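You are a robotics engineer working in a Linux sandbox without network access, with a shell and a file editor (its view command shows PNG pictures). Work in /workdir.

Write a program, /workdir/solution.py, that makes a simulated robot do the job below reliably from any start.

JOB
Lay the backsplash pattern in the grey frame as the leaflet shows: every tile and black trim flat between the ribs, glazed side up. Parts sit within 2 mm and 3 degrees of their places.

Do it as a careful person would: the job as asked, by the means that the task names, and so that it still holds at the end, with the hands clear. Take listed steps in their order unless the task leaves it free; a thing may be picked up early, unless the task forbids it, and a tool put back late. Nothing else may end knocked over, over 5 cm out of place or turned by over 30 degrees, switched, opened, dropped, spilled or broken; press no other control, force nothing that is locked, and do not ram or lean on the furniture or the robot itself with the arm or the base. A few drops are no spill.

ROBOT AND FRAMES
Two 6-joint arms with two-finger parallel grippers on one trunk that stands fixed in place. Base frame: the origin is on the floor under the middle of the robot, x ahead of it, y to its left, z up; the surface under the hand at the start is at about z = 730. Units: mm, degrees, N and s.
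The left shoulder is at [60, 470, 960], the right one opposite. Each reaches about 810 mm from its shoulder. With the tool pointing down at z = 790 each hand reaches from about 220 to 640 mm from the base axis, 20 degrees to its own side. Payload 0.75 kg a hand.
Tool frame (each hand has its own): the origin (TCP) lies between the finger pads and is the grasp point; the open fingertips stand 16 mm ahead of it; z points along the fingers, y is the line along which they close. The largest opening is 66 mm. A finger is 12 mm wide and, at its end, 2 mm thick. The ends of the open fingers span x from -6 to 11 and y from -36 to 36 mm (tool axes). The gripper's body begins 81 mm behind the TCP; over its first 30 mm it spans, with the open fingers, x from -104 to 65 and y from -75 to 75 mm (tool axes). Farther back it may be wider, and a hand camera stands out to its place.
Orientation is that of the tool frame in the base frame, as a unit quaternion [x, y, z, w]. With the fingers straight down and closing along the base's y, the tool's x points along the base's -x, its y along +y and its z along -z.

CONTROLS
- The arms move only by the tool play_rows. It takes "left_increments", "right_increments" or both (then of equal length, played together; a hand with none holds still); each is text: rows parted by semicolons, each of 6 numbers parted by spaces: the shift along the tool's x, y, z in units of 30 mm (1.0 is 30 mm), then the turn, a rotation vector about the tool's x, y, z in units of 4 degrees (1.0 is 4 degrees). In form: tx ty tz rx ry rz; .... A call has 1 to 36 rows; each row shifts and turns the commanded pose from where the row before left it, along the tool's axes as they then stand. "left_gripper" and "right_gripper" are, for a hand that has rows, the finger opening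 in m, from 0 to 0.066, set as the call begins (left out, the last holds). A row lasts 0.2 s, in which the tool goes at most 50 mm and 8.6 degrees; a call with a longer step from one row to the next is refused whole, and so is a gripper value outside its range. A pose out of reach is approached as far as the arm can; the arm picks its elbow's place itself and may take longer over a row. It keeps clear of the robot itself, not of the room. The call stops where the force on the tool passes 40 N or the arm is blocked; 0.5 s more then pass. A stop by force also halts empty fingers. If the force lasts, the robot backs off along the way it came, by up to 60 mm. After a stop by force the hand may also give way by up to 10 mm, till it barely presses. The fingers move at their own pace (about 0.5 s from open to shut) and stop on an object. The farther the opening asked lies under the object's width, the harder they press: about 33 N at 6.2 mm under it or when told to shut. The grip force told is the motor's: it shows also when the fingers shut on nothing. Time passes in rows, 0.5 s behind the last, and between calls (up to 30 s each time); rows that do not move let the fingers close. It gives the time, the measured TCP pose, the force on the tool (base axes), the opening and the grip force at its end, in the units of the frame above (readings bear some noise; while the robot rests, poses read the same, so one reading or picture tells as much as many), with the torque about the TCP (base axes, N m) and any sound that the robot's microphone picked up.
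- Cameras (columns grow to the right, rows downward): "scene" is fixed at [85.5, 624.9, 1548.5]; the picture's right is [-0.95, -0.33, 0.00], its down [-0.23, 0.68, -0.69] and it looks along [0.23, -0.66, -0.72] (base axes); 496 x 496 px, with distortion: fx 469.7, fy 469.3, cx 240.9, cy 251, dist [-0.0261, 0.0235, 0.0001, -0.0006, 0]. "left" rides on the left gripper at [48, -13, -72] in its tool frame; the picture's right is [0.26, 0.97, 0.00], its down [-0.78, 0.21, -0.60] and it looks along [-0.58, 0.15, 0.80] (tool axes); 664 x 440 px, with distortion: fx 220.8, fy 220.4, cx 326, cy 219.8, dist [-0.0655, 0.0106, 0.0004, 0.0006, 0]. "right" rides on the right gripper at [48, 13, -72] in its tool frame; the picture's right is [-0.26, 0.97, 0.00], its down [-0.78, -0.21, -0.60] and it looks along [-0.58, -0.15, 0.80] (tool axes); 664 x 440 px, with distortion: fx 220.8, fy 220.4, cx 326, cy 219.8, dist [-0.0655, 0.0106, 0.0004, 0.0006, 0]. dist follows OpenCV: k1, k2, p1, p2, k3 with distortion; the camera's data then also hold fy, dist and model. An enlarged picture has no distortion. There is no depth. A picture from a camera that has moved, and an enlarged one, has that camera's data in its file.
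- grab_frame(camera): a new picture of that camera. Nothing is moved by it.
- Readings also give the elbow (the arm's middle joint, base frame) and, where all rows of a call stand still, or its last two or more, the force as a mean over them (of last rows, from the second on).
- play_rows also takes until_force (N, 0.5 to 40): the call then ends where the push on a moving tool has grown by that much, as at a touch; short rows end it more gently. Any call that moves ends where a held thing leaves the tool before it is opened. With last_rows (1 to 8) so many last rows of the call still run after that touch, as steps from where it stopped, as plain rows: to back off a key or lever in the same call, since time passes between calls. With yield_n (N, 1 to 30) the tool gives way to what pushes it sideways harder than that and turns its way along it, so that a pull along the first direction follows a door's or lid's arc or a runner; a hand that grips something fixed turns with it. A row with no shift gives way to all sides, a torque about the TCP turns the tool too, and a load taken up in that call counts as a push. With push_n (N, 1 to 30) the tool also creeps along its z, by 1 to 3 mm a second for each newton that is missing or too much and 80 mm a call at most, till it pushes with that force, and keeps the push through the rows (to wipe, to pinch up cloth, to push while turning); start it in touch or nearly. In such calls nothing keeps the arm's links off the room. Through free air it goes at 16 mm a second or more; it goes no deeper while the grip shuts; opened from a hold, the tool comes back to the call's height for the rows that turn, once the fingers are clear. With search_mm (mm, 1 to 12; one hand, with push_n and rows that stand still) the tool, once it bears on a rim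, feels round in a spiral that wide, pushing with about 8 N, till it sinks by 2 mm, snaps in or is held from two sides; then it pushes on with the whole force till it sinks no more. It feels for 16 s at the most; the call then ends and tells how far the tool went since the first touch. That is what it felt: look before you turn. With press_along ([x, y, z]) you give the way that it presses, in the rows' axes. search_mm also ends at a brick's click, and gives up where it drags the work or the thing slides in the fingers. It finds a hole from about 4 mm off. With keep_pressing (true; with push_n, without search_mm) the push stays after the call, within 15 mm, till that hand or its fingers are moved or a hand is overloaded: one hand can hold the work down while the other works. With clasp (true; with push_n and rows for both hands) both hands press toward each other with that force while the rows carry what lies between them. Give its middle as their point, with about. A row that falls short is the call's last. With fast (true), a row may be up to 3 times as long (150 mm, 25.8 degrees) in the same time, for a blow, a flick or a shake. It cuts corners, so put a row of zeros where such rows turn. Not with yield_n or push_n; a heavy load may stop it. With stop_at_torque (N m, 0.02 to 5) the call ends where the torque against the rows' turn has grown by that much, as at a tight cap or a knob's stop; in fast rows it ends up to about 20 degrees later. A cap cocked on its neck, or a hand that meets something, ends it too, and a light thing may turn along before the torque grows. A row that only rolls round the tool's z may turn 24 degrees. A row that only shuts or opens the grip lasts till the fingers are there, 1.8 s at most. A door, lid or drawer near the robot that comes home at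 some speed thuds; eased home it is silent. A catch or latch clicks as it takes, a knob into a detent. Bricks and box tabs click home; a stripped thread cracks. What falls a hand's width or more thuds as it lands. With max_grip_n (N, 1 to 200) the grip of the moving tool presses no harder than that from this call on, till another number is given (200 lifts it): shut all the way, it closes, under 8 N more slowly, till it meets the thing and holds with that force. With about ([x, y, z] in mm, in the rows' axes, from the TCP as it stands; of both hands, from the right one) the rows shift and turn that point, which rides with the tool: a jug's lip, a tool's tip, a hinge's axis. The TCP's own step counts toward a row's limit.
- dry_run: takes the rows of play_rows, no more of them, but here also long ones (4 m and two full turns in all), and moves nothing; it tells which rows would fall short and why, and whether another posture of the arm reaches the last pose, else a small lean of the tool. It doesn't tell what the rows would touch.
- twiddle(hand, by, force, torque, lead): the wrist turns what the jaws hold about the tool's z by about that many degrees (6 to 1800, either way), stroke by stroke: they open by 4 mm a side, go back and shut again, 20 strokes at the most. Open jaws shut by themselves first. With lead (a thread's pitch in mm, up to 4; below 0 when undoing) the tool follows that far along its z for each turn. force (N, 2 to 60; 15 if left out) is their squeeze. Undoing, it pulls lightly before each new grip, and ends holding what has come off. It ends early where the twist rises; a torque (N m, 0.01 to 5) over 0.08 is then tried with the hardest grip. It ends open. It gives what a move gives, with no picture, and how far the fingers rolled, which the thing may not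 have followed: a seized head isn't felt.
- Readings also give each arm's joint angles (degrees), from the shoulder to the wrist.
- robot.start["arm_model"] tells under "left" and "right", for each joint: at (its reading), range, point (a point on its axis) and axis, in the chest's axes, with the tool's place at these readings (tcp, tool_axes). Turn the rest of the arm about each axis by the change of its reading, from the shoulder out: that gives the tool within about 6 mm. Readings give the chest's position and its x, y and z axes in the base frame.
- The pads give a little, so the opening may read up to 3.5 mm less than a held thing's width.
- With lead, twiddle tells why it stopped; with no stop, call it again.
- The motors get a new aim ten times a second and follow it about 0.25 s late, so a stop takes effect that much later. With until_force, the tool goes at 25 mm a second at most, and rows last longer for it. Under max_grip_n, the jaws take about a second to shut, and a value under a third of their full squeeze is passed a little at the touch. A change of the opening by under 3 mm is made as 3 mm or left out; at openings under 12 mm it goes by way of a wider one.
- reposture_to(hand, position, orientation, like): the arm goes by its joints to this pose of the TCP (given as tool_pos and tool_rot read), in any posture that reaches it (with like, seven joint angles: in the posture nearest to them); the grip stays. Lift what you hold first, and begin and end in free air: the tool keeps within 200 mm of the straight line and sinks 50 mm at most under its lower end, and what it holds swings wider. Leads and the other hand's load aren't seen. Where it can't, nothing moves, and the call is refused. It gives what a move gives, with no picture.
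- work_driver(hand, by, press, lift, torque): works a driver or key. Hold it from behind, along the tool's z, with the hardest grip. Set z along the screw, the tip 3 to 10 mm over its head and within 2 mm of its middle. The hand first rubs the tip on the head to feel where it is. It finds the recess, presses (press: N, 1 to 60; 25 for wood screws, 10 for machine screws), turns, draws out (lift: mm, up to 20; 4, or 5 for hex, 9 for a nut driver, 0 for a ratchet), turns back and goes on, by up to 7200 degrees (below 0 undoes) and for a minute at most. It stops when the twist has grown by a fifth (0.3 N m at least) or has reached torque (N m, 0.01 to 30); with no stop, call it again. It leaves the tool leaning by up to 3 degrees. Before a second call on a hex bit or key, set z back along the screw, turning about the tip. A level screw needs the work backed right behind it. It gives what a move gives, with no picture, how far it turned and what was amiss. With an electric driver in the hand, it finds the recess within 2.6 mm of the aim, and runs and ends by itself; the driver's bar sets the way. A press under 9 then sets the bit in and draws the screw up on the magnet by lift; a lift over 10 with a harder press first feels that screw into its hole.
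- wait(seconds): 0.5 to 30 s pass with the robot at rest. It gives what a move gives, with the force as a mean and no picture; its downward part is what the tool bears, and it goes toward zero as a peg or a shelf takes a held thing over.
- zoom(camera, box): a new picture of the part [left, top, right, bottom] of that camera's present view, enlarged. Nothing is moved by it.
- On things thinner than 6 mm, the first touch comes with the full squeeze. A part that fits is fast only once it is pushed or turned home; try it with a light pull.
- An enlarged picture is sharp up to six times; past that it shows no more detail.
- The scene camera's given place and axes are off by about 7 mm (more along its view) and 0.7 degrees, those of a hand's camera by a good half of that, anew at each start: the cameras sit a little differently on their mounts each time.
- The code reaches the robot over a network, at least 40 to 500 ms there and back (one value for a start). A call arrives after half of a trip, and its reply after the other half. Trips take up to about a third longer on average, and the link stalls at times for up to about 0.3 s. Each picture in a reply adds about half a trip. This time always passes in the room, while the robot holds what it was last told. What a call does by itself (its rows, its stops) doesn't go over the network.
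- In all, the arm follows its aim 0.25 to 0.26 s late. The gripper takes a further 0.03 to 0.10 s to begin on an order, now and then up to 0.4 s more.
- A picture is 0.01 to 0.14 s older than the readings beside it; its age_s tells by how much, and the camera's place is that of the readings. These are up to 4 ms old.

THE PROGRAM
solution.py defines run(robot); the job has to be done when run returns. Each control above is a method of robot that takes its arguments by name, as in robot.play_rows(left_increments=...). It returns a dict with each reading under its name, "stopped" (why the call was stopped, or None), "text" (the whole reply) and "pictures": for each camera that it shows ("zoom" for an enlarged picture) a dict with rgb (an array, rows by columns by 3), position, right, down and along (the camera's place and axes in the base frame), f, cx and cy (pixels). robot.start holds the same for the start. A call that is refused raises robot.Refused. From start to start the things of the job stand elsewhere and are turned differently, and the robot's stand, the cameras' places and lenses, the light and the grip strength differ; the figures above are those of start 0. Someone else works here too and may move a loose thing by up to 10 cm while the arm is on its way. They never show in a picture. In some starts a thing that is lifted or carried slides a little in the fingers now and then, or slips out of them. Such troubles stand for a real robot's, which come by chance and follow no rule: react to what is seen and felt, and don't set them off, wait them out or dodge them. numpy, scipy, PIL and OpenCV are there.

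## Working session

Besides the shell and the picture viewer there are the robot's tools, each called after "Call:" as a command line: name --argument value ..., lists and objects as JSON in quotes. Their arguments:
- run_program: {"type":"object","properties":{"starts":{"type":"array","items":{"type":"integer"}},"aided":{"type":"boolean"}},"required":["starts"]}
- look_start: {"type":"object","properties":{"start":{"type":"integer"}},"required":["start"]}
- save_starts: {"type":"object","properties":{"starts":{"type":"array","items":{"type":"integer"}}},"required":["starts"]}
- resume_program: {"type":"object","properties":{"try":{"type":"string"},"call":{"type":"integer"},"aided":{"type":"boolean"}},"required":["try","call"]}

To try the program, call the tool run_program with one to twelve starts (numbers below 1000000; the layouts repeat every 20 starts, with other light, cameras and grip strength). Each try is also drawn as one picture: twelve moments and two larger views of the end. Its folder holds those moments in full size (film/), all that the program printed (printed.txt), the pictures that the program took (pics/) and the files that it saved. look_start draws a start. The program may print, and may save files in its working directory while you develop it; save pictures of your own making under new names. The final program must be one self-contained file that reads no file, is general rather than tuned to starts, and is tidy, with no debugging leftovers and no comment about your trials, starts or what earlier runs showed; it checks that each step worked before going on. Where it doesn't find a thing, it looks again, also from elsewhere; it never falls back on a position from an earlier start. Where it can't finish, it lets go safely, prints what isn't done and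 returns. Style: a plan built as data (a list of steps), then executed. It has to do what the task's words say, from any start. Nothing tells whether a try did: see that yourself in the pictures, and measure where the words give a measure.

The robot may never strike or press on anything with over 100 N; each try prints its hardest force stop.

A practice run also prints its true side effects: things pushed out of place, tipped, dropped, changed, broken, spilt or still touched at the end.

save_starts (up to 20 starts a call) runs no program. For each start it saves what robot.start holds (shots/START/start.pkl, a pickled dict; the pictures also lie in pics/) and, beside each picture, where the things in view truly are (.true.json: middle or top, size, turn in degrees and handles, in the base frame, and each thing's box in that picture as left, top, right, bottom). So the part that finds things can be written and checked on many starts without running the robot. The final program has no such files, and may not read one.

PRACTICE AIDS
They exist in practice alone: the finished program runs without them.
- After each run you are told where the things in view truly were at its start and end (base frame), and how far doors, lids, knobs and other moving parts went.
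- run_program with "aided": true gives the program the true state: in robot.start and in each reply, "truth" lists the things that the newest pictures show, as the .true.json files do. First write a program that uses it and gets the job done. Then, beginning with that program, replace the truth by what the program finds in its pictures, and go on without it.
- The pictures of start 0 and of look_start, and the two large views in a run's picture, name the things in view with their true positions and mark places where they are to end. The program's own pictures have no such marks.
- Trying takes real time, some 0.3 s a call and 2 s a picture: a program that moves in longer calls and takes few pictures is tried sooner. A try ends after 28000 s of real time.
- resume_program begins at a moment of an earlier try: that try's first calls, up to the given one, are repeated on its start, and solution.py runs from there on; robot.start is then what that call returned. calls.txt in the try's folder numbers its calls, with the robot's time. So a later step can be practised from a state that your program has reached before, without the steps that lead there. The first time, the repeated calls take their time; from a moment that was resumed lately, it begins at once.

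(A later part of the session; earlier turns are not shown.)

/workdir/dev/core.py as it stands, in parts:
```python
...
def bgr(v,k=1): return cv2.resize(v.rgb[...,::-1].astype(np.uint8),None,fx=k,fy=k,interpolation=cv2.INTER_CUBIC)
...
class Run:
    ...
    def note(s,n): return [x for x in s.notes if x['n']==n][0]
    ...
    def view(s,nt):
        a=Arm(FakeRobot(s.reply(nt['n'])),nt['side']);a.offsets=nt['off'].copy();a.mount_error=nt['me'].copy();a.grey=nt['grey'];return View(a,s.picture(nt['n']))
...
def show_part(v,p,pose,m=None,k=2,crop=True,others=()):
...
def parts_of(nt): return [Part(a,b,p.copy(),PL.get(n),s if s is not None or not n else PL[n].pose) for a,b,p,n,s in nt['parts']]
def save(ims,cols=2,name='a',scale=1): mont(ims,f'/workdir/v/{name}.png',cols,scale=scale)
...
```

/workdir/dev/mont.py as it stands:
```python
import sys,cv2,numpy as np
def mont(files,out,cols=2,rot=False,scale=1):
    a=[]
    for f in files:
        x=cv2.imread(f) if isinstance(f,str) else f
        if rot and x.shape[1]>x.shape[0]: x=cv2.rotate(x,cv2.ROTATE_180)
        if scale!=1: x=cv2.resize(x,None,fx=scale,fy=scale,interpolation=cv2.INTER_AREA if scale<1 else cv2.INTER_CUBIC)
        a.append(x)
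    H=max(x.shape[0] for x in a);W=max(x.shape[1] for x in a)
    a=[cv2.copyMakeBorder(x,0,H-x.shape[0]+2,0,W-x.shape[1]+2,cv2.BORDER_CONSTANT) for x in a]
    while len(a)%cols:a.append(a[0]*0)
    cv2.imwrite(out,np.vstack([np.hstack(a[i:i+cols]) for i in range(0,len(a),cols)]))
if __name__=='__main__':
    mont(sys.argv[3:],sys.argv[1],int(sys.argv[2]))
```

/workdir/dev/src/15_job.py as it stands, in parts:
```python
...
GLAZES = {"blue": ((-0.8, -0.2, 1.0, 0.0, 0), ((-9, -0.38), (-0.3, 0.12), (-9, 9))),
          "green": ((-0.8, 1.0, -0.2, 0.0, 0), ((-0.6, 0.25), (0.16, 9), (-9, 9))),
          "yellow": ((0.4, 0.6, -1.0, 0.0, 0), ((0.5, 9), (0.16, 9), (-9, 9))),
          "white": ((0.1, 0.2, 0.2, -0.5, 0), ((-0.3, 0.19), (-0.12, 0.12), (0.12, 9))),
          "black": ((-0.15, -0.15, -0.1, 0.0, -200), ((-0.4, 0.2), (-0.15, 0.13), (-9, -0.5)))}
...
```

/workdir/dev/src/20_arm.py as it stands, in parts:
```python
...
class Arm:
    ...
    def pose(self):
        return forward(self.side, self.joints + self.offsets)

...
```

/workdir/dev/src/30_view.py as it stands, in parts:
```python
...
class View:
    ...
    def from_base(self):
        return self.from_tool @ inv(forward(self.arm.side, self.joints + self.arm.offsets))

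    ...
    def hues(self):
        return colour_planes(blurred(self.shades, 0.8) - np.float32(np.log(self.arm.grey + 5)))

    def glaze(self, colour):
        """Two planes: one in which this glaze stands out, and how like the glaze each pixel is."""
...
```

Call:
run_program --starts '[25,41,68,83]' --aided false

```text
start 25: the program ran to its end; ended at 185 s after 126 calls; force stops 0; side effects: none; picture: runs/019_start25/film.png
truly, at the start (base frame, mm): setting frame middle [455.0, 40.0, 750.0], turned -90.0 degrees; long tile middle [405.0, 279.0, 748.0], turned 3.0 degrees; long tile middle [405.0, 445.0, 748.0], turned -2.0 degrees; long tile middle [523.0, 362.0, 748.0], turned 0.0 degrees; long tile middle [306.0, 274.0, 748.0], turned 88.0 degrees; square tile middle [445.0, -285.0, 748.0], turned -93.0 degrees; long tile middle [405.0, 362.0, 748.0], turned 3.0 degrees; long tile middle [523.0, 279.0, 748.0], turned -2.0 degrees; long tile middle [285.0, 376.0, 748.0], turned 177.0 degrees; long tile middle [523.0, 445.0, 748.0], turned 2.0 degrees; square tile middle [365.0, -365.0, 748.0], turned -93.0 degrees; square tile middle [289.0, -275.0, 748.0], turned 177.0 degrees; square tile middle [445.0, -365.0, 748.0], turned -92.0 degrees; square tile middle [540.0, -277.0, 748.0], turned -132.0 degrees; square tile middle [285.0, -365.0, 748.0], turned -88.0 degrees; square tile middle [525.0, -365.0, 748.0], turned -93.0 degrees
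truly, at the end (base frame, mm): setting frame middle [455.0, 40.0, 750.0], turned -90.0 degrees; long tile middle [407.0, 277.0, 748.0], turned 2.0 degrees; long tile middle [405.0, 445.0, 748.0], turned -2.0 degrees; long tile middle [523.0, 362.0, 748.0], turned 0.0 degrees; long tile middle [306.0, 274.0, 748.0], turned 88.0 degrees; square tile middle [445.0, -285.0, 748.0], turned -93.0 degrees; long tile middle [405.0, 362.0, 748.0], turned 3.0 degrees; long tile middle [523.0, 279.0, 748.0], turned -2.0 degrees; long tile middle [285.0, 376.0, 748.0], turned 177.0 degrees; long tile middle [523.0, 445.0, 748.0], turned 2.0 degrees; square tile middle [365.0, -365.0, 748.0], turned -93.0 degrees; square tile middle [289.0, -275.0, 748.0], turned 176.0 degrees; square tile middle [445.0, -365.0, 748.0], turned -92.0 degrees; square tile middle [540.0, -277.0, 748.0], turned -132.0 degrees; square tile middle [285.0, -365.0, 748.0], turned -88.0 degrees; square tile middle [525.0, -365.0, 748.0], turned -93.0 degrees
 1.2, 10.8] [-6.4, 6.7, 7.6]
   part 124 124 moved [ 0.1  -0.05 -0.14 -0.    0.01 -0.01] 356.0
   part 117 117 moved [-0.24 -7.13  0.02 -0.    0.   -0.03] 460.0
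DRAG long (0, 15, 0) 6 25 0 z -1.1 hand [-0.21  3.45  0.54] part True [0.21 0.37 0.03] -0.0 [-3.9, 2.5, 19.3] [6.2, -7.3, 1.3]
   part 121 121 moved [-0.25  0.06 -0.23 -0.01  0.01 -0.03] 341.0
   part 123 123 moved [ 1.32  6.04  0.19  0.02 -0.   -0.09] 346.0
DRAG long (0, -15, 0) 10 25 0 z -0.9 hand [ 3.85 -3.22 -0.29] part True [ 0.95 -1.39  0.18] -0.1 [-5.8, 3.6, 27.1] [-17.8, 14.3, 27.4]
   part 117 117 moved [ 1.71 -0.11  0.08  0.01  0.01 -0.04] 286.0
   part 103 103 moved [-0.02 -6.75  0.2  -0.01  0.    0.08] 46.0
DRAG long (0, 15, 0) 5 25 25 z -0.1 hand [-0.52  9.88  0.42] part True [0.38 0.76 0.2 ] 0.1 [-9.8, 4.7, 15.6] [4.8, -5.1, -1.9]
   part 93 121 moved [-1.7  -0.94 -0.05  0.    0.   -0.41] 19.0
   part 105 132 moved [ 8.31 -0.13 -0.05  0.   -0.    0.03] 16.0
DRAG short trim (-20, 0, 0) 3 0 0 z -1.4 hand [-15.35  -2.37   0.05] part True [-1.69 -0.01 -0.06] 0.0 [1.1, -0.1, 8.3] [10.1, 5.8, -2.2]
   part 96 123 moved [ 0.32 -0.23 -0.05  0.    0.    0.02] 18.0
   part 103 108 moved [-8.23  0.01 -0.05  0.    0.    0.11] 25.0
DRAG short trim (20, 0, 0) 6 0 0 z -0.8 hand [11.37 11.8  -1.67] part True [ 1.77 -0.12 -0.05] 0.1 [-9.2, -5.9, 10.4] [-10.7, -1.8, 8.1]
   part 107 110 moved [ 1.56  0.07 -0.07  0.    0.   -0.21] 7.0
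   part 107 118 moved [ 8.29 -0.2  -0.07  0.   -0.   -0.12] 6.0
DRAG short trim (-20, 0, 0) 5 0 30 z 0.3 hand [-16.23  -1.83  -0.16] part True [-1.71 -0.08 -0.08] -0.1 [-5.0, -2.0, 13.2] [6.3, 4.5, -1.6]
   frame right 139 141 moved [0.34 1.5  0.08 0.09 0.06 0.03]
   part 107 152 moved [-1.69 -0.79 -0.04  0.   -0.   -0.1 ] 122.0
   frame right 88 93 moved [ 0.17  0.21 -0.04 -0.01  0.04  0.04]
   part 65 121 moved [-0.44  0.05 -0.09 -0.    0.01 -0.01] 1.0
Traceback (most recent call last):
  File "solution.py", line 1548, in run
    try: main(r)
         ~~~~^^^
  File "solution.py", line 1600, in main
    hand=Hand(cell,Step(0,R,part,grip,turn),Counter());hand.pick()
                                                       ~~~~~~~~~^^
  File "solution.py", line 1307, in pick
    self.approach()
    ~~~~~~~~~~~~~^^
  File "solution.py", line 1296, in approach
    find()
    ~~~~^^
  File "solution.py", line 1286, in find
    raise Failure("the part is no longer where it was seen")
<run_path>.Failure: the part is no longer where it was seen

calls 126 real s 185 robot s 184.4

start 41: the program ran to its end; ended at 247 s after 171 calls; force stops 0; side effects: none; picture: runs/019_start41/film.png
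truly, at the start (base frame, mm): setting frame middle [505.0, -10.0, 750.0], turned -90.0 degrees; long tile middle [455.0, 229.0, 748.0], turned 3.0 degrees; long tile middle [436.0, 404.0, 748.0], turned -75.0 degrees; long tile middle [573.0, 312.0, 748.0], turned 0.0 degrees; long tile middle [337.0, 229.0, 748.0], turned 2.0 degrees; square tile middle [495.0, -335.0, 748.0], turned -93.0 degrees; long tile middle [455.0, 312.0, 748.0], turned 3.0 degrees; long tile middle [573.0, 229.0, 748.0], turned -2.0 degrees; long tile middle [337.0, 312.0, 748.0], turned 0.0 degrees; long tile middle [573.0, 395.0, 748.0], turned 2.0 degrees; square tile middle [415.0, -415.0, 748.0], turned -93.0 degrees; square tile middle [335.0, -335.0, 748.0], turned -87.0 degrees; square tile middle [495.0, -415.0, 748.0], turned -92.0 degrees; square tile middle [575.0, -335.0, 748.0], turned -90.0 degrees; square tile middle [323.0, -420.0, 748.0], turned -116.0 degrees; square tile middle [575.0, -415.0, 748.0], turned -93.0 degrees
truly, at the end (base frame, mm): setting frame middle [505.0, -10.0, 750.0], turned -90.0 degrees; long tile middle [461.0, 222.0, 748.0], turned 4.0 degrees; long tile middle [436.0, 404.0, 748.0], turned -75.0 degrees; long tile middle [573.0, 312.0, 748.0], turned 0.0 degrees; long tile middle [337.0, 229.0, 748.0], turned 2.0 degrees; square tile middle [495.0, -335.0, 748.0], turned -93.0 degrees; long tile middle [455.0, 312.0, 748.0], turned 3.0 degrees; long tile middle [573.0, 229.0, 748.0], turned -2.0 degrees; long tile middle [337.0, 312.0, 748.0], turned 0.0 degrees; long tile middle [573.0, 395.0, 748.0], turned 2.0 degrees; square tile middle [415.0, -415.0, 748.0], turned -93.0 degrees; square tile middle [335.0, -335.0, 748.0], turned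 -87.0 degrees; square tile middle [495.0, -415.0, 748.0], turned -92.0 degrees; square tile middle [575.0, -335.0, 748.0], turned -90.0 degrees; square tile middle [323.0, -420.0, 748.0], turned -116.0 degrees; square tile middle [575.0, -415.0, 748.0], turned -93.0 degrees
8.2, 3.3]
   part 127 132 moved [-0.85  0.23 -0.16 -0.01  0.01 -0.04] 222.0
   part 121 121 moved [ 4.21  3.12 -0.01  0.01  0.01  0.78] 236.0
DRAG long (0, -15, 0) 10 25 0 z -0.8 hand [ 4.14 -5.15 -0.22] part True [ 4.04 -4.17 -0.01] 0.8 [-10.1, 4.8, 23.2] [-16.0, 13.3, 21.4]
   part 130 132 moved [ 0.72  0.15 -0.18 -0.01  0.02  0.02] 407.0
   part 110 110 moved [-0.81 -7.52  0.13 -0.01  0.    0.04] 138.0
DRAG long (0, 15, 0) 5 25 25 z 0.1 hand [-1.07  4.16  0.47] part True [-0.31 -0.05  0.14] 0.0 [-10.4, 6.6, 14.0] [4.6, -8.0, 0.7]
   part 118 118 moved [-1.08 -0.82 -0.06 -0.    0.    0.01] 21.0
   part 128 128 moved [ 7.99  0.05 -0.06 -0.   -0.   -0.02] 17.0
DRAG short trim (-20, 0, 0) 3 0 0 z -1.0 hand [-15.12  -2.58   0.07] part True [-2.01  0.07 -0.08] -0.0 [0.9, 1.0, 8.1] [10.1, 3.9, -1.5]
   part 119 119 moved [ 0.22  0.19 -0.04  0.    0.    0.  ] 20.0
   part 107 107 moved [-2.83  0.59 -0.03  0.    0.   -0.01] 24.0
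DRAG short trim (20, 0, 0) 6 0 0 z -0.9 hand [15.38  8.47  0.06] part True [ 7.17  0.58 -0.03] -0.0 [0.6, -0.6, 14.9] [-14.0, -4.7, 9.7]
   part 104 104 moved [-1.82 -0.48 -0.08 -0.    0.    0.  ] 9.0
   part 115 115 moved [ 9.7   0.28 -0.08  0.   -0.   -0.09] 6.0
DRAG short trim (-20, 0, 0) 5 0 30 z -0.2 hand [-15.29  -0.64   0.3 ] part True [-0.3   0.29 -0.1 ] -0.1 [-4.2, -3.7, 10.8] [6.8, 5.2, -1.8]
   frame right 122 127 moved [-1.57  0.34 -0.18  0.08  0.05  0.  ]
   part 138 152 moved [ 2.84  1.51 -0.02 -0.    0.   -0.2 ] 123.0
   frame right 78 80 moved [ 0.17  0.14 -0.27  0.    0.04  0.05]
   part 121 121 moved [-1.26 -0.12 -0.18 -0.    0.02  0.01] 7.0
   frame right 62 62 moved [ 0.07  0.02 -0.18  0.    0.05  0.03]
   part 117 117 moved [-0.65 -0.16 -0.18 -0.    0.01 -0.02] 18.0
   grasp miss [0.5  0.02 0.5  0.11 0.26 0.14]
   held 101 101 moved [ 2.23  0.01 -0.4  -0.04 -0.08  0.21] 13.4
lying [489.62 -73.23 758.36   0.     0.   -19.87] -42
   frame right 36 56 moved [-1.28 -0.01 -0.55  0.02  0.    0.05]
   part 137 152 moved [ 1.11  0.05 -0.06 -0.   -0.   -0.3 ] 130.0
   frame right 15 31 moved [ 0.76 -0.8  -2.86  0.02  0.06 -0.1 ]
   part 121 121 moved [-1.06 -0.47 -0.18  0.    0.02 -0.07] 3.0
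   frame right 11 33 moved [-1.33 -8.15 -3.41  0.59  0.07 -0.3 ]
   part 117 117 moved [-0.81  0.08 -0.2  -0.    0.02 -0.05] 17.0
   grasp miss [ 0.28  0.09  0.15 -0.07  0.06  0.05]
   held 98 101 moved [ 1.87  0.13 -0.34  0.01  0.02  0.14] 13.4
lying [ 489.49 -243.18  742.      0.      0.     10.  ] 42
calls 171 real s 263 robot s 246.8

start 68: the program ran to its end; ended at 290 s after 186 calls; force stops 1, the hardest at 40 N; side effects: none; picture: runs/019_start68/film.png
truly, at the start (base frame, mm): setting frame middle [405.0, 40.0, 750.0], turned -90.0 degrees; long tile middle [355.0, 279.0, 748.0], turned 3.0 degrees; long tile middle [339.0, 459.0, 748.0], turned -97.0 degrees; long tile middle [468.0, 381.0, 748.0], turned 1.0 degrees; long tile middle [237.0, 279.0, 748.0], turned 2.0 degrees; square tile middle [395.0, -285.0, 748.0], turned -93.0 degrees; long tile middle [355.0, 362.0, 748.0], turned 3.0 degrees; long tile middle [473.0, 279.0, 748.0], turned -2.0 degrees; long tile middle [237.0, 362.0, 748.0], turned 0.0 degrees; long tile middle [473.0, 445.0, 748.0], turned 2.0 degrees; square tile middle [315.0, -365.0, 748.0], turned -93.0 degrees; square tile middle [235.0, -285.0, 748.0], turned -87.0 degrees; square tile middle [395.0, -365.0, 748.0], turned -92.0 degrees; square tile middle [475.0, -285.0, 748.0], turned -90.0 degrees; square tile middle [235.0, -365.0, 748.0], turned -88.0 degrees; square tile middle [475.0, -365.0, 748.0], turned -93.0 degrees
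truly, at the end (base frame, mm): setting frame middle [405.0, 40.0, 750.0], turned -90.0 degrees; long tile middle [359.0, 272.0, 748.0], turned 4.0 degrees; long tile middle [339.0, 459.0, 748.0], turned -97.0 degrees; long tile middle [468.0, 381.0, 748.0], turned 1.0 degrees; long tile middle [237.0, 279.0, 748.0], turned 2.0 degrees; square tile middle [395.0, -285.0, 748.0], turned -93.0 degrees; long tile middle [355.0, 362.0, 748.0], turned 3.0 degrees; long tile middle [473.0, 279.0, 748.0], turned -2.0 degrees; long tile middle [237.0, 362.0, 748.0], turned 0.0 degrees; long tile middle [473.0, 445.0, 748.0], turned 2.0 degrees; square tile middle [315.0, -365.0, 748.0], turned -93.0 degrees; square tile middle [235.0, -285.0, 748.0], turned -87.0 degrees; square tile middle [395.0, -365.0, 748.0], turned -92.0 degrees; square tile middle [475.0, -285.0, 748.0], turned -90.0 degrees; square tile middle [235.0, -365.0, 748.0], turned -88.0 degrees; square tile middle [475.0, -365.0, 748.0], turned -93.0 degrees
0.04  0.02 -0.12  0.    0.01 -0.03] 309.0
   [stopped] stopped in row 6 (left hand): the force on the tool passed its limit at 40 N (the readings are from after the stop); the commanded pose is now the measured one
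   part 132 132 moved [ 1.01  7.19  0.01  0.01  0.   -0.06] 320.0
DRAG long (0, -15, 0) 10 25 0 z -1.0 hand [ 0.5  -1.89  0.15] part True [ 0.44 -0.25 -0.01] -0.1 [-7.8, 4.6, 30.8] [0.8, 0.9, 7.3]
   part 117 117 moved [ 1.26  0.93  0.01  0.01  0.02 -0.03] 216.0
   part 102 102 moved [-0.78 -7.19  0.02 -0.   -0.   -0.06] 46.0
DRAG long (0, 15, 0) 5 25 25 z -0.7 hand [-0.65  6.47  0.93] part True [-0.22  0.27  0.04] -0.1 [-13.3, 8.7, 22.9] [2.3, -6.8, -0.3]
   part 114 115 moved [-4.94 -0.14 -0.06 -0.    0.    0.21] 21.0
   part 128 129 moved [ 7.43  0.31 -0.06 -0.   -0.    0.05] 16.0
DRAG short trim (-20, 0, 0) 3 0 0 z -2.0 hand [-15.4   -0.99   0.12] part True [-2.57  0.4  -0.07] 0.0 [-0.2, -1.3, 5.3] [7.4, 5.0, -0.9]
   part 119 119 moved [ 0.83  0.19 -0.06 -0.    0.   -0.03] 19.0
   part 106 107 moved [-8.23 -0.54 -0.06 -0.    0.   -0.12] 26.0
DRAG short trim (20, 0, 0) 6 0 0 z -1.7 hand [10.28 12.11 -1.06] part True [ 1.78 -0.65 -0.05] -0.1 [-9.1, -8.1, 12.5] [-10.0, -1.9, 8.7]
   part 105 105 moved [-0.95  1.   -0.08  0.    0.    0.15] 9.0
   part 116 117 moved [ 7.03 -0.01 -0.08  0.   -0.   -0.07] 6.0
DRAG short trim (-20, 0, 0) 5 0 30 z -0.3 hand [-13.62  -1.98  -0.13] part True [-2.97  0.08 -0.09] -0.1 [-4.5, -2.1, 13.5] [5.9, 3.8, -0.4]
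   frame right 129 130 moved [-1.68 -0.05 -0.91  0.    0.01  0.13]
   part 136 152 moved [ 5.76  0.58 -0.05 -0.   -0.   -0.21] 102.0
   frame right 87 90 moved [ 0.12 -0.13 -0.81 -0.01  0.03  0.08]
   part 99 121 moved [ 0.   -0.51 -0.07 -0.    0.   -0.15] 0.0
   frame right 69 69 moved [-0.06  0.38 -0.69 -0.01  0.05  0.06]
   part 64 119 moved [ 0.    0.13 -0.06  0.   -0.   -0.03] 0.0
Traceback (most recent call last):
  File "solution.py", line 1548, in run
    try: main(r)
         ~~~~^^^
  File "solution.py", line 1600, in main
    hand=Hand(cell,Step(0,R,part,grip,turn),Counter());hand.pick()
                                                       ~~~~~~~~~^^
  File "solution.py", line 1307, in pick
    self.approach()
    ~~~~~~~~~~~~~^^
  File "solution.py", line 1299, in approach
    find()
    ~~~~^^
  File "solution.py", line 1286, in find
    raise Failure("the part is no longer where it was seen")
<run_path>.Failure: the part is no longer where it was seen

calls 186 real s 315 robot s 289.3

start 83: the program ran to its end; ended at 374 s after 227 calls; force stops 0; side effects: none; picture: runs/019_start83/film.png
truly, at the start (base frame, mm): setting frame middle [405.0, 40.0, 750.0], turned -90.0 degrees; long tile middle [355.0, 279.0, 748.0], turned 3.0 degrees; long tile middle [355.0, 445.0, 748.0], turned -2.0 degrees; long tile middle [473.0, 362.0, 748.0], turned 0.0 degrees; long tile middle [237.0, 279.0, 748.0], turned 2.0 degrees; square tile middle [407.0, -271.0, 748.0], turned -122.0 degrees; long tile middle [355.0, 362.0, 748.0], turned 3.0 degrees; long tile middle [473.0, 279.0, 748.0], turned -2.0 degrees; long tile middle [237.0, 362.0, 748.0], turned 0.0 degrees; long tile middle [473.0, 445.0, 748.0], turned 2.0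 degrees; square tile middle [315.0, -365.0, 748.0], turned -93.0 degrees; square tile middle [235.0, -285.0, 748.0], turned -87.0 degrees; square tile middle [395.0, -365.0, 748.0], turned -92.0 degrees; square tile middle [475.0, -285.0, 748.0], turned -90.0 degrees; square tile middle [235.0, -365.0, 748.0], turned -88.0 degrees; square tile middle [475.0, -365.0, 748.0], turned -93.0 degrees
truly, at the end (base frame, mm): setting frame middle [405.0, 40.0, 750.0], turned -90.0 degrees; long tile middle [359.0, 277.0, 748.0], turned 3.0 degrees; long tile middle [355.0, 445.0, 748.0], turned -2.0 degrees; long tile middle [473.0, 362.0, 748.0], turned 0.0 degrees; long tile middle [237.0, 279.0, 748.0], turned 2.0 degrees; square tile middle [407.0, -271.0, 748.0], turned -122.0 degrees; long tile middle [355.0, 362.0, 748.0], turned 3.0 degrees; long tile middle [473.0, 279.0, 748.0], turned -2.0 degrees; long tile middle [237.0, 362.0, 748.0], turned 0.0 degrees; long tile middle [473.0, 445.0, 748.0], turned 2.0 degrees; square tile middle [315.0, -365.0, 748.0], turned -93.0 degrees; square tile middle [235.0, -285.0, 748.0], turned -87.0 degrees; square tile middle [395.0, -365.0, 748.0], turned -92.0 degrees; square tile middle [475.0, -285.0, 748.0], turned -90.0 degrees; square tile middle [235.0, -365.0, 748.0], turned -88.0 degrees; square tile middle [475.0, -365.0, 748.0], turned -93.0 degrees
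8, -7.5, 1.8]
   part 118 118 moved [-0.16 -0.1  -0.06  0.    0.01 -0.08] 294.0
   part 124 124 moved [3.32 4.54 0.06 0.02 0.01 0.11] 286.0
DRAG long (0, -15, 0) 10 25 0 z -1.3 hand [ 4.08 -6.82  0.42] part True [ 3.03 -2.76  0.07] 0.1 [-8.2, 5.5, 31.2] [-15.4, 16.4, 29.7]
   part 132 132 moved [ 1.14 -0.28  0.02  0.01  0.02 -0.14] 415.0
   part 110 110 moved [-0.58 -6.85  0.09  0.    0.01  0.01] 95.0
DRAG long (0, 15, 0) 5 25 25 z -0.4 hand [-0.68  8.33  0.5 ] part True [-0.15  0.63  0.05] 0.0 [-8.5, 3.8, 19.8] [4.3, -5.1, -0.6]
   part 121 121 moved [-1.63 -0.21 -0.07  0.    0.   -0.1 ] 20.0
   part 131 131 moved [ 8.01 -0.18 -0.07  0.   -0.   -0.01] 16.0
DRAG short trim (-20, 0, 0) 3 0 0 z -0.3 hand [-13.06  -3.42  -0.07] part True [-1.99 -0.08 -0.09] -0.0 [-1.7, -1.8, 11.1] [7.6, 4.0, 2.0]
   part 121 121 moved [ 0.96 -0.09 -0.07  0.    0.    0.02] 20.0
   part 107 107 moved [-8.23 -0.23 -0.05  0.    0.   -0.04] 27.0
DRAG short trim (20, 0, 0) 6 0 0 z -0.3 hand [13.13 11.52 -0.33] part True [ 1.78 -0.33 -0.03] -0.0 [-1.1, -1.3, 17.1] [-9.3, -1.9, 9.5]
   part 110 110 moved [ 2.53 -0.85 -0.04  0.    0.   -0.37] 8.0
   part 118 118 moved [ 8.89 -0.01 -0.04  0.    0.   -0.05] 6.0
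DRAG short trim (-20, 0, 0) 5 0 30 z 1.0 hand [-12.68  -3.52  -0.05] part True [-1.11  0.04 -0.06] -0.0 [-4.8, -4.5, 14.5] [6.5, 2.9, 2.2]
   frame right 153 156 moved [ 0.84  1.48  0.58  0.07  0.06 -0.07]
   part 137 152 moved [-4.32 -1.21 -0.09  0.    0.01  0.23] 122.0
   frame right 94 99 moved [ 0.35  0.33  0.68  0.    0.04 -0.07]
   part 121 121 moved [-0.49  0.13 -0.12  0.    0.01  0.03] 18.0
   frame right 74 76 moved [ 0.24  0.04 -0.13  0.    0.07 -0.04]
   part 119 119 moved [-0.52  0.01 -0.17  0.    0.01  0.01] 17.0
   grasp miss [-1.26 -0.37  0.02  0.33 -0.14  0.01]
   held 45 45 moved [ 0.01  0.06 -0.17  0.11 -0.12  0.1 ] 13.3
lying [387.5  -17.76 758.32   0.     0.   -19.15] -42
   frame right 91 97 moved [-0.35 -0.28  0.02  0.06  0.04 -0.06]
   part 138 152 moved [-0.37 -1.23 -0.06  0.   -0.   -0.37] 125.0
   frame right 40 51 moved [-0.23  0.14  0.45  0.02  0.02 -0.01]
   part 123 123 moved [-1.02  0.08 -0.19  0.    0.02 -0.08] 3.0
   frame right 26 44 moved [ 2.87 -9.49 -1.42  0.42 -0.07 -0.07]
   part 119 119 moved [-0.5   0.06 -0.17  0.01  0.01 -0.05] 18.0
   grasp miss [-1.11 -0.48  0.51 -0.25 -0.31  0.17]
   held 45 45 moved [ 0.03  0.15 -0.25  0.17 -0.22  0.25] 13.3
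lying [ 386.61 -187.47  742.      0.      0.     10.  ] 42
calls 227 real s 399 robot s 373.6
```

```bash
cd /workdir/dev; python3 - <<'E'
from core import *
ims=[]
for s in (25,68):
    r=Run(19,s);nt=r.notes[-1];v=r.view(nt);P=parts_of(nt);p=max((p for p in P if p.shape=='short trim'),key=lambda p:p.pose[1,3])
    ims.append(show_part(v,p,v.from_base@p.pose,k=1,crop=False,others=P))
    g=v.glaze('black');ims.append(cv2.cvtColor(np.hstack([(g[:,180:540,0]+200).clip(0,255),g[:,180:540,1]*255]).astype(np.uint8),cv2.COLOR_GRAY2BGR))
save(ims,2)
E
```

```text
(no output)
```

View /workdir/v/a.png

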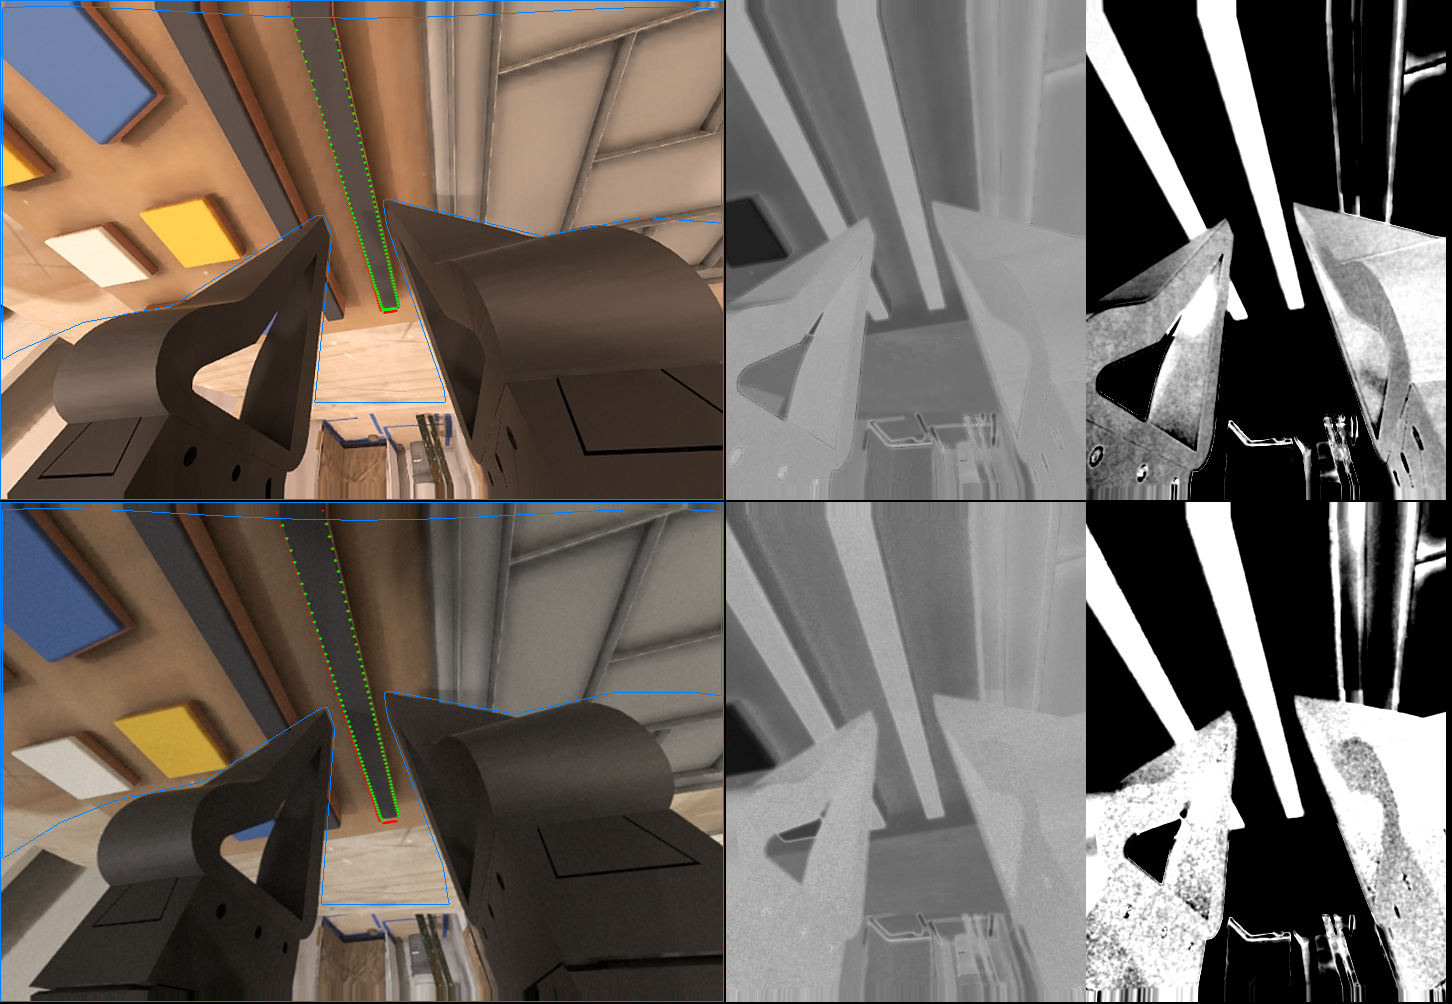

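```bash
cd /workdir/dev; python3 - <<'E'
from core import *
ims=[]
for s,ks in ((41,(-4,-2)),(83,(-4,-3))):
    r=Run(19,s)
    for k in ks: ims.append(bgr(r.view(r.notes[k]))[:330])
r=Run(17,13)
ims+=[bgr(r.view(r.note(n)))[:330] for n in (822,924)]
save(ims,2)
E
```

```text
(no output)
```

View /workdir/v/a.png

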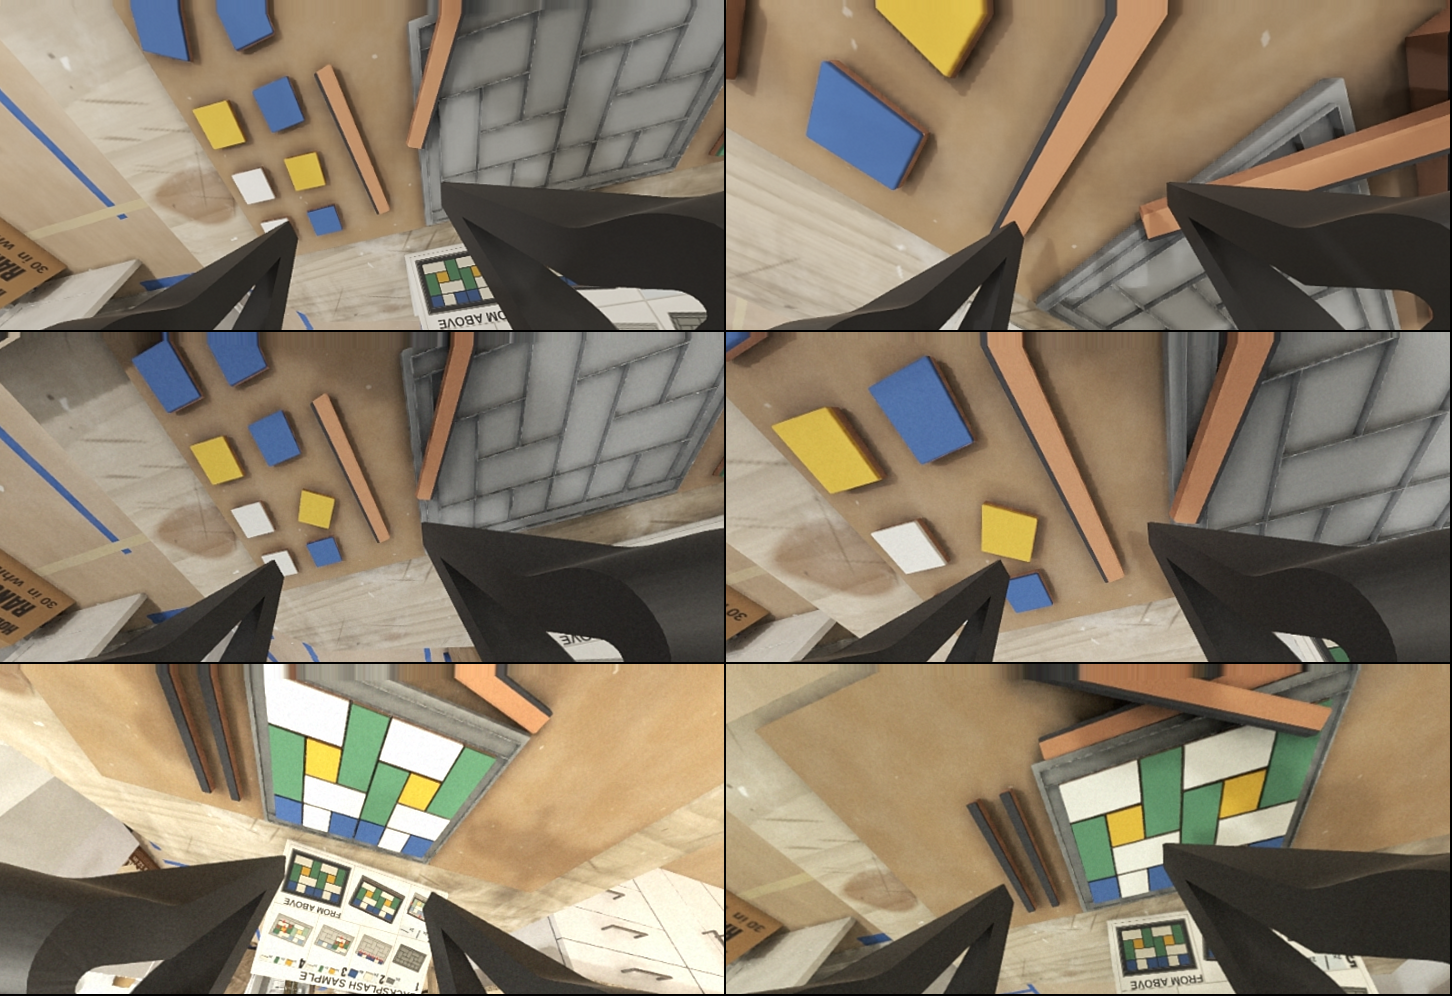

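```bash
cd /workdir/dev; python3 - <<'E'
from core import *
S=[(19,41,-4,dict(clay=[(350,125),(428,95),(372,180)],board=[(390,80),(370,40),(395,190),(200,80)])),
(19,41,-2,dict(clay=[(370,100),(320,185),(620,140),(610,120)],board=[(450,100),(250,130),(560,30),(330,230)])),
(19,83,-4,dict(clay=[(350,130),(440,100),(368,170)],board=[(390,80),(340,20),(395,190),(130,10)])),
(19,83,-3,dict(clay=[(320,110),(355,185),(490,100),(475,100)],board=[(400,100),(230,130),(380,20),(330,200)])),
(17,13,822,dict(clay=[(520,45),(490,25)],board=[(600,80),(100,60),(500,165),(560,30)])),
(17,13,924,dict(clay=[(480,25),(560,45),(360,68)],board=[(200,100),(640,100),(270,80),(130,60)]))]
ims=[]
for n,s,k,d in S:
    r=Run(n,s);v=r.view(r.notes[k] if k<0 else r.note(k))
    for name,ps in d.items(): print(s,name,*[v.hues[y,x] for x,y in ps])
    GLAZES['clay']=((0.9,-1.3,0.3,0,0),((0.5,9),(-0.4,-0.015),(-1.2,9)))
    g=v.glaze('clay');ims.append(cv2.cvtColor(np.hstack([(g[:300,200:620,0]*2+100).clip(0,255),g[:300,200:620,1]*255]).astype(np.uint8),cv2.COLOR_GRAY2BGR))
save(ims,2,scale=.8)
E
```

```text
41 clay [ 0.52 -0.01  0.  ] [ 0.52 -0.01 -0.03] [ 0.51 -0.01  0.01]
41 board [ 0.36  0.02 -0.11] [ 0.32  0.02 -0.03] [ 0.42  0.03 -0.15] [ 0.36  0.03 -0.06]
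41 clay [ 0.51 -0.01  0.04] [ 0.52 -0.01  0.04] [ 0.59 -0.04 -0.25] [-0.03 -0.02 -0.74]
41 board [ 0.44  0.04 -0.13] [0.36 0.03 0.01] [ 0.36  0.03 -0.08] [ 0.42  0.03 -0.1 ]
83 clay [ 0.52 -0.01 -0.11] [ 0.62 -0.03 -0.33] [ 0.52 -0.01 -0.11]
83 board [ 0.39  0.01 -0.36] [ 0.42  0.02 -0.58] [ 0.4   0.02 -0.29] [ 0.38  0.01 -0.84]
83 clay [ 0.54 -0.01 -0.08] [ 0.53 -0.01 -0.05] [ 0.61 -0.03 -0.26] [ 0.65 -0.06 -0.65]
83 board [ 0.39  0.03 -0.2 ] [ 0.42  0.01 -0.35] [ 0.41  0.02 -0.47] [ 0.39  0.03 -0.19]
13 clay [ 0.56 -0.02 -0.01] [ 0.56 -0.    0.02]
13 board [ 0.42  0.03 -0.07] [ 0.39  0.03 -0.05] [ 0.47  0.02 -0.21] [ 0.41  0.01 -0.15]
13 clay [ 0.63 -0.04 -0.15] [ 0.6  -0.03 -0.01] [ 0.65 -0.06 -0.22]
13 board [ 0.4   0.02 -0.01] [ 0.46  0.02 -0.07] [ 0.43  0.03 -0.05] [ 0.39  0.01 -0.01]
```

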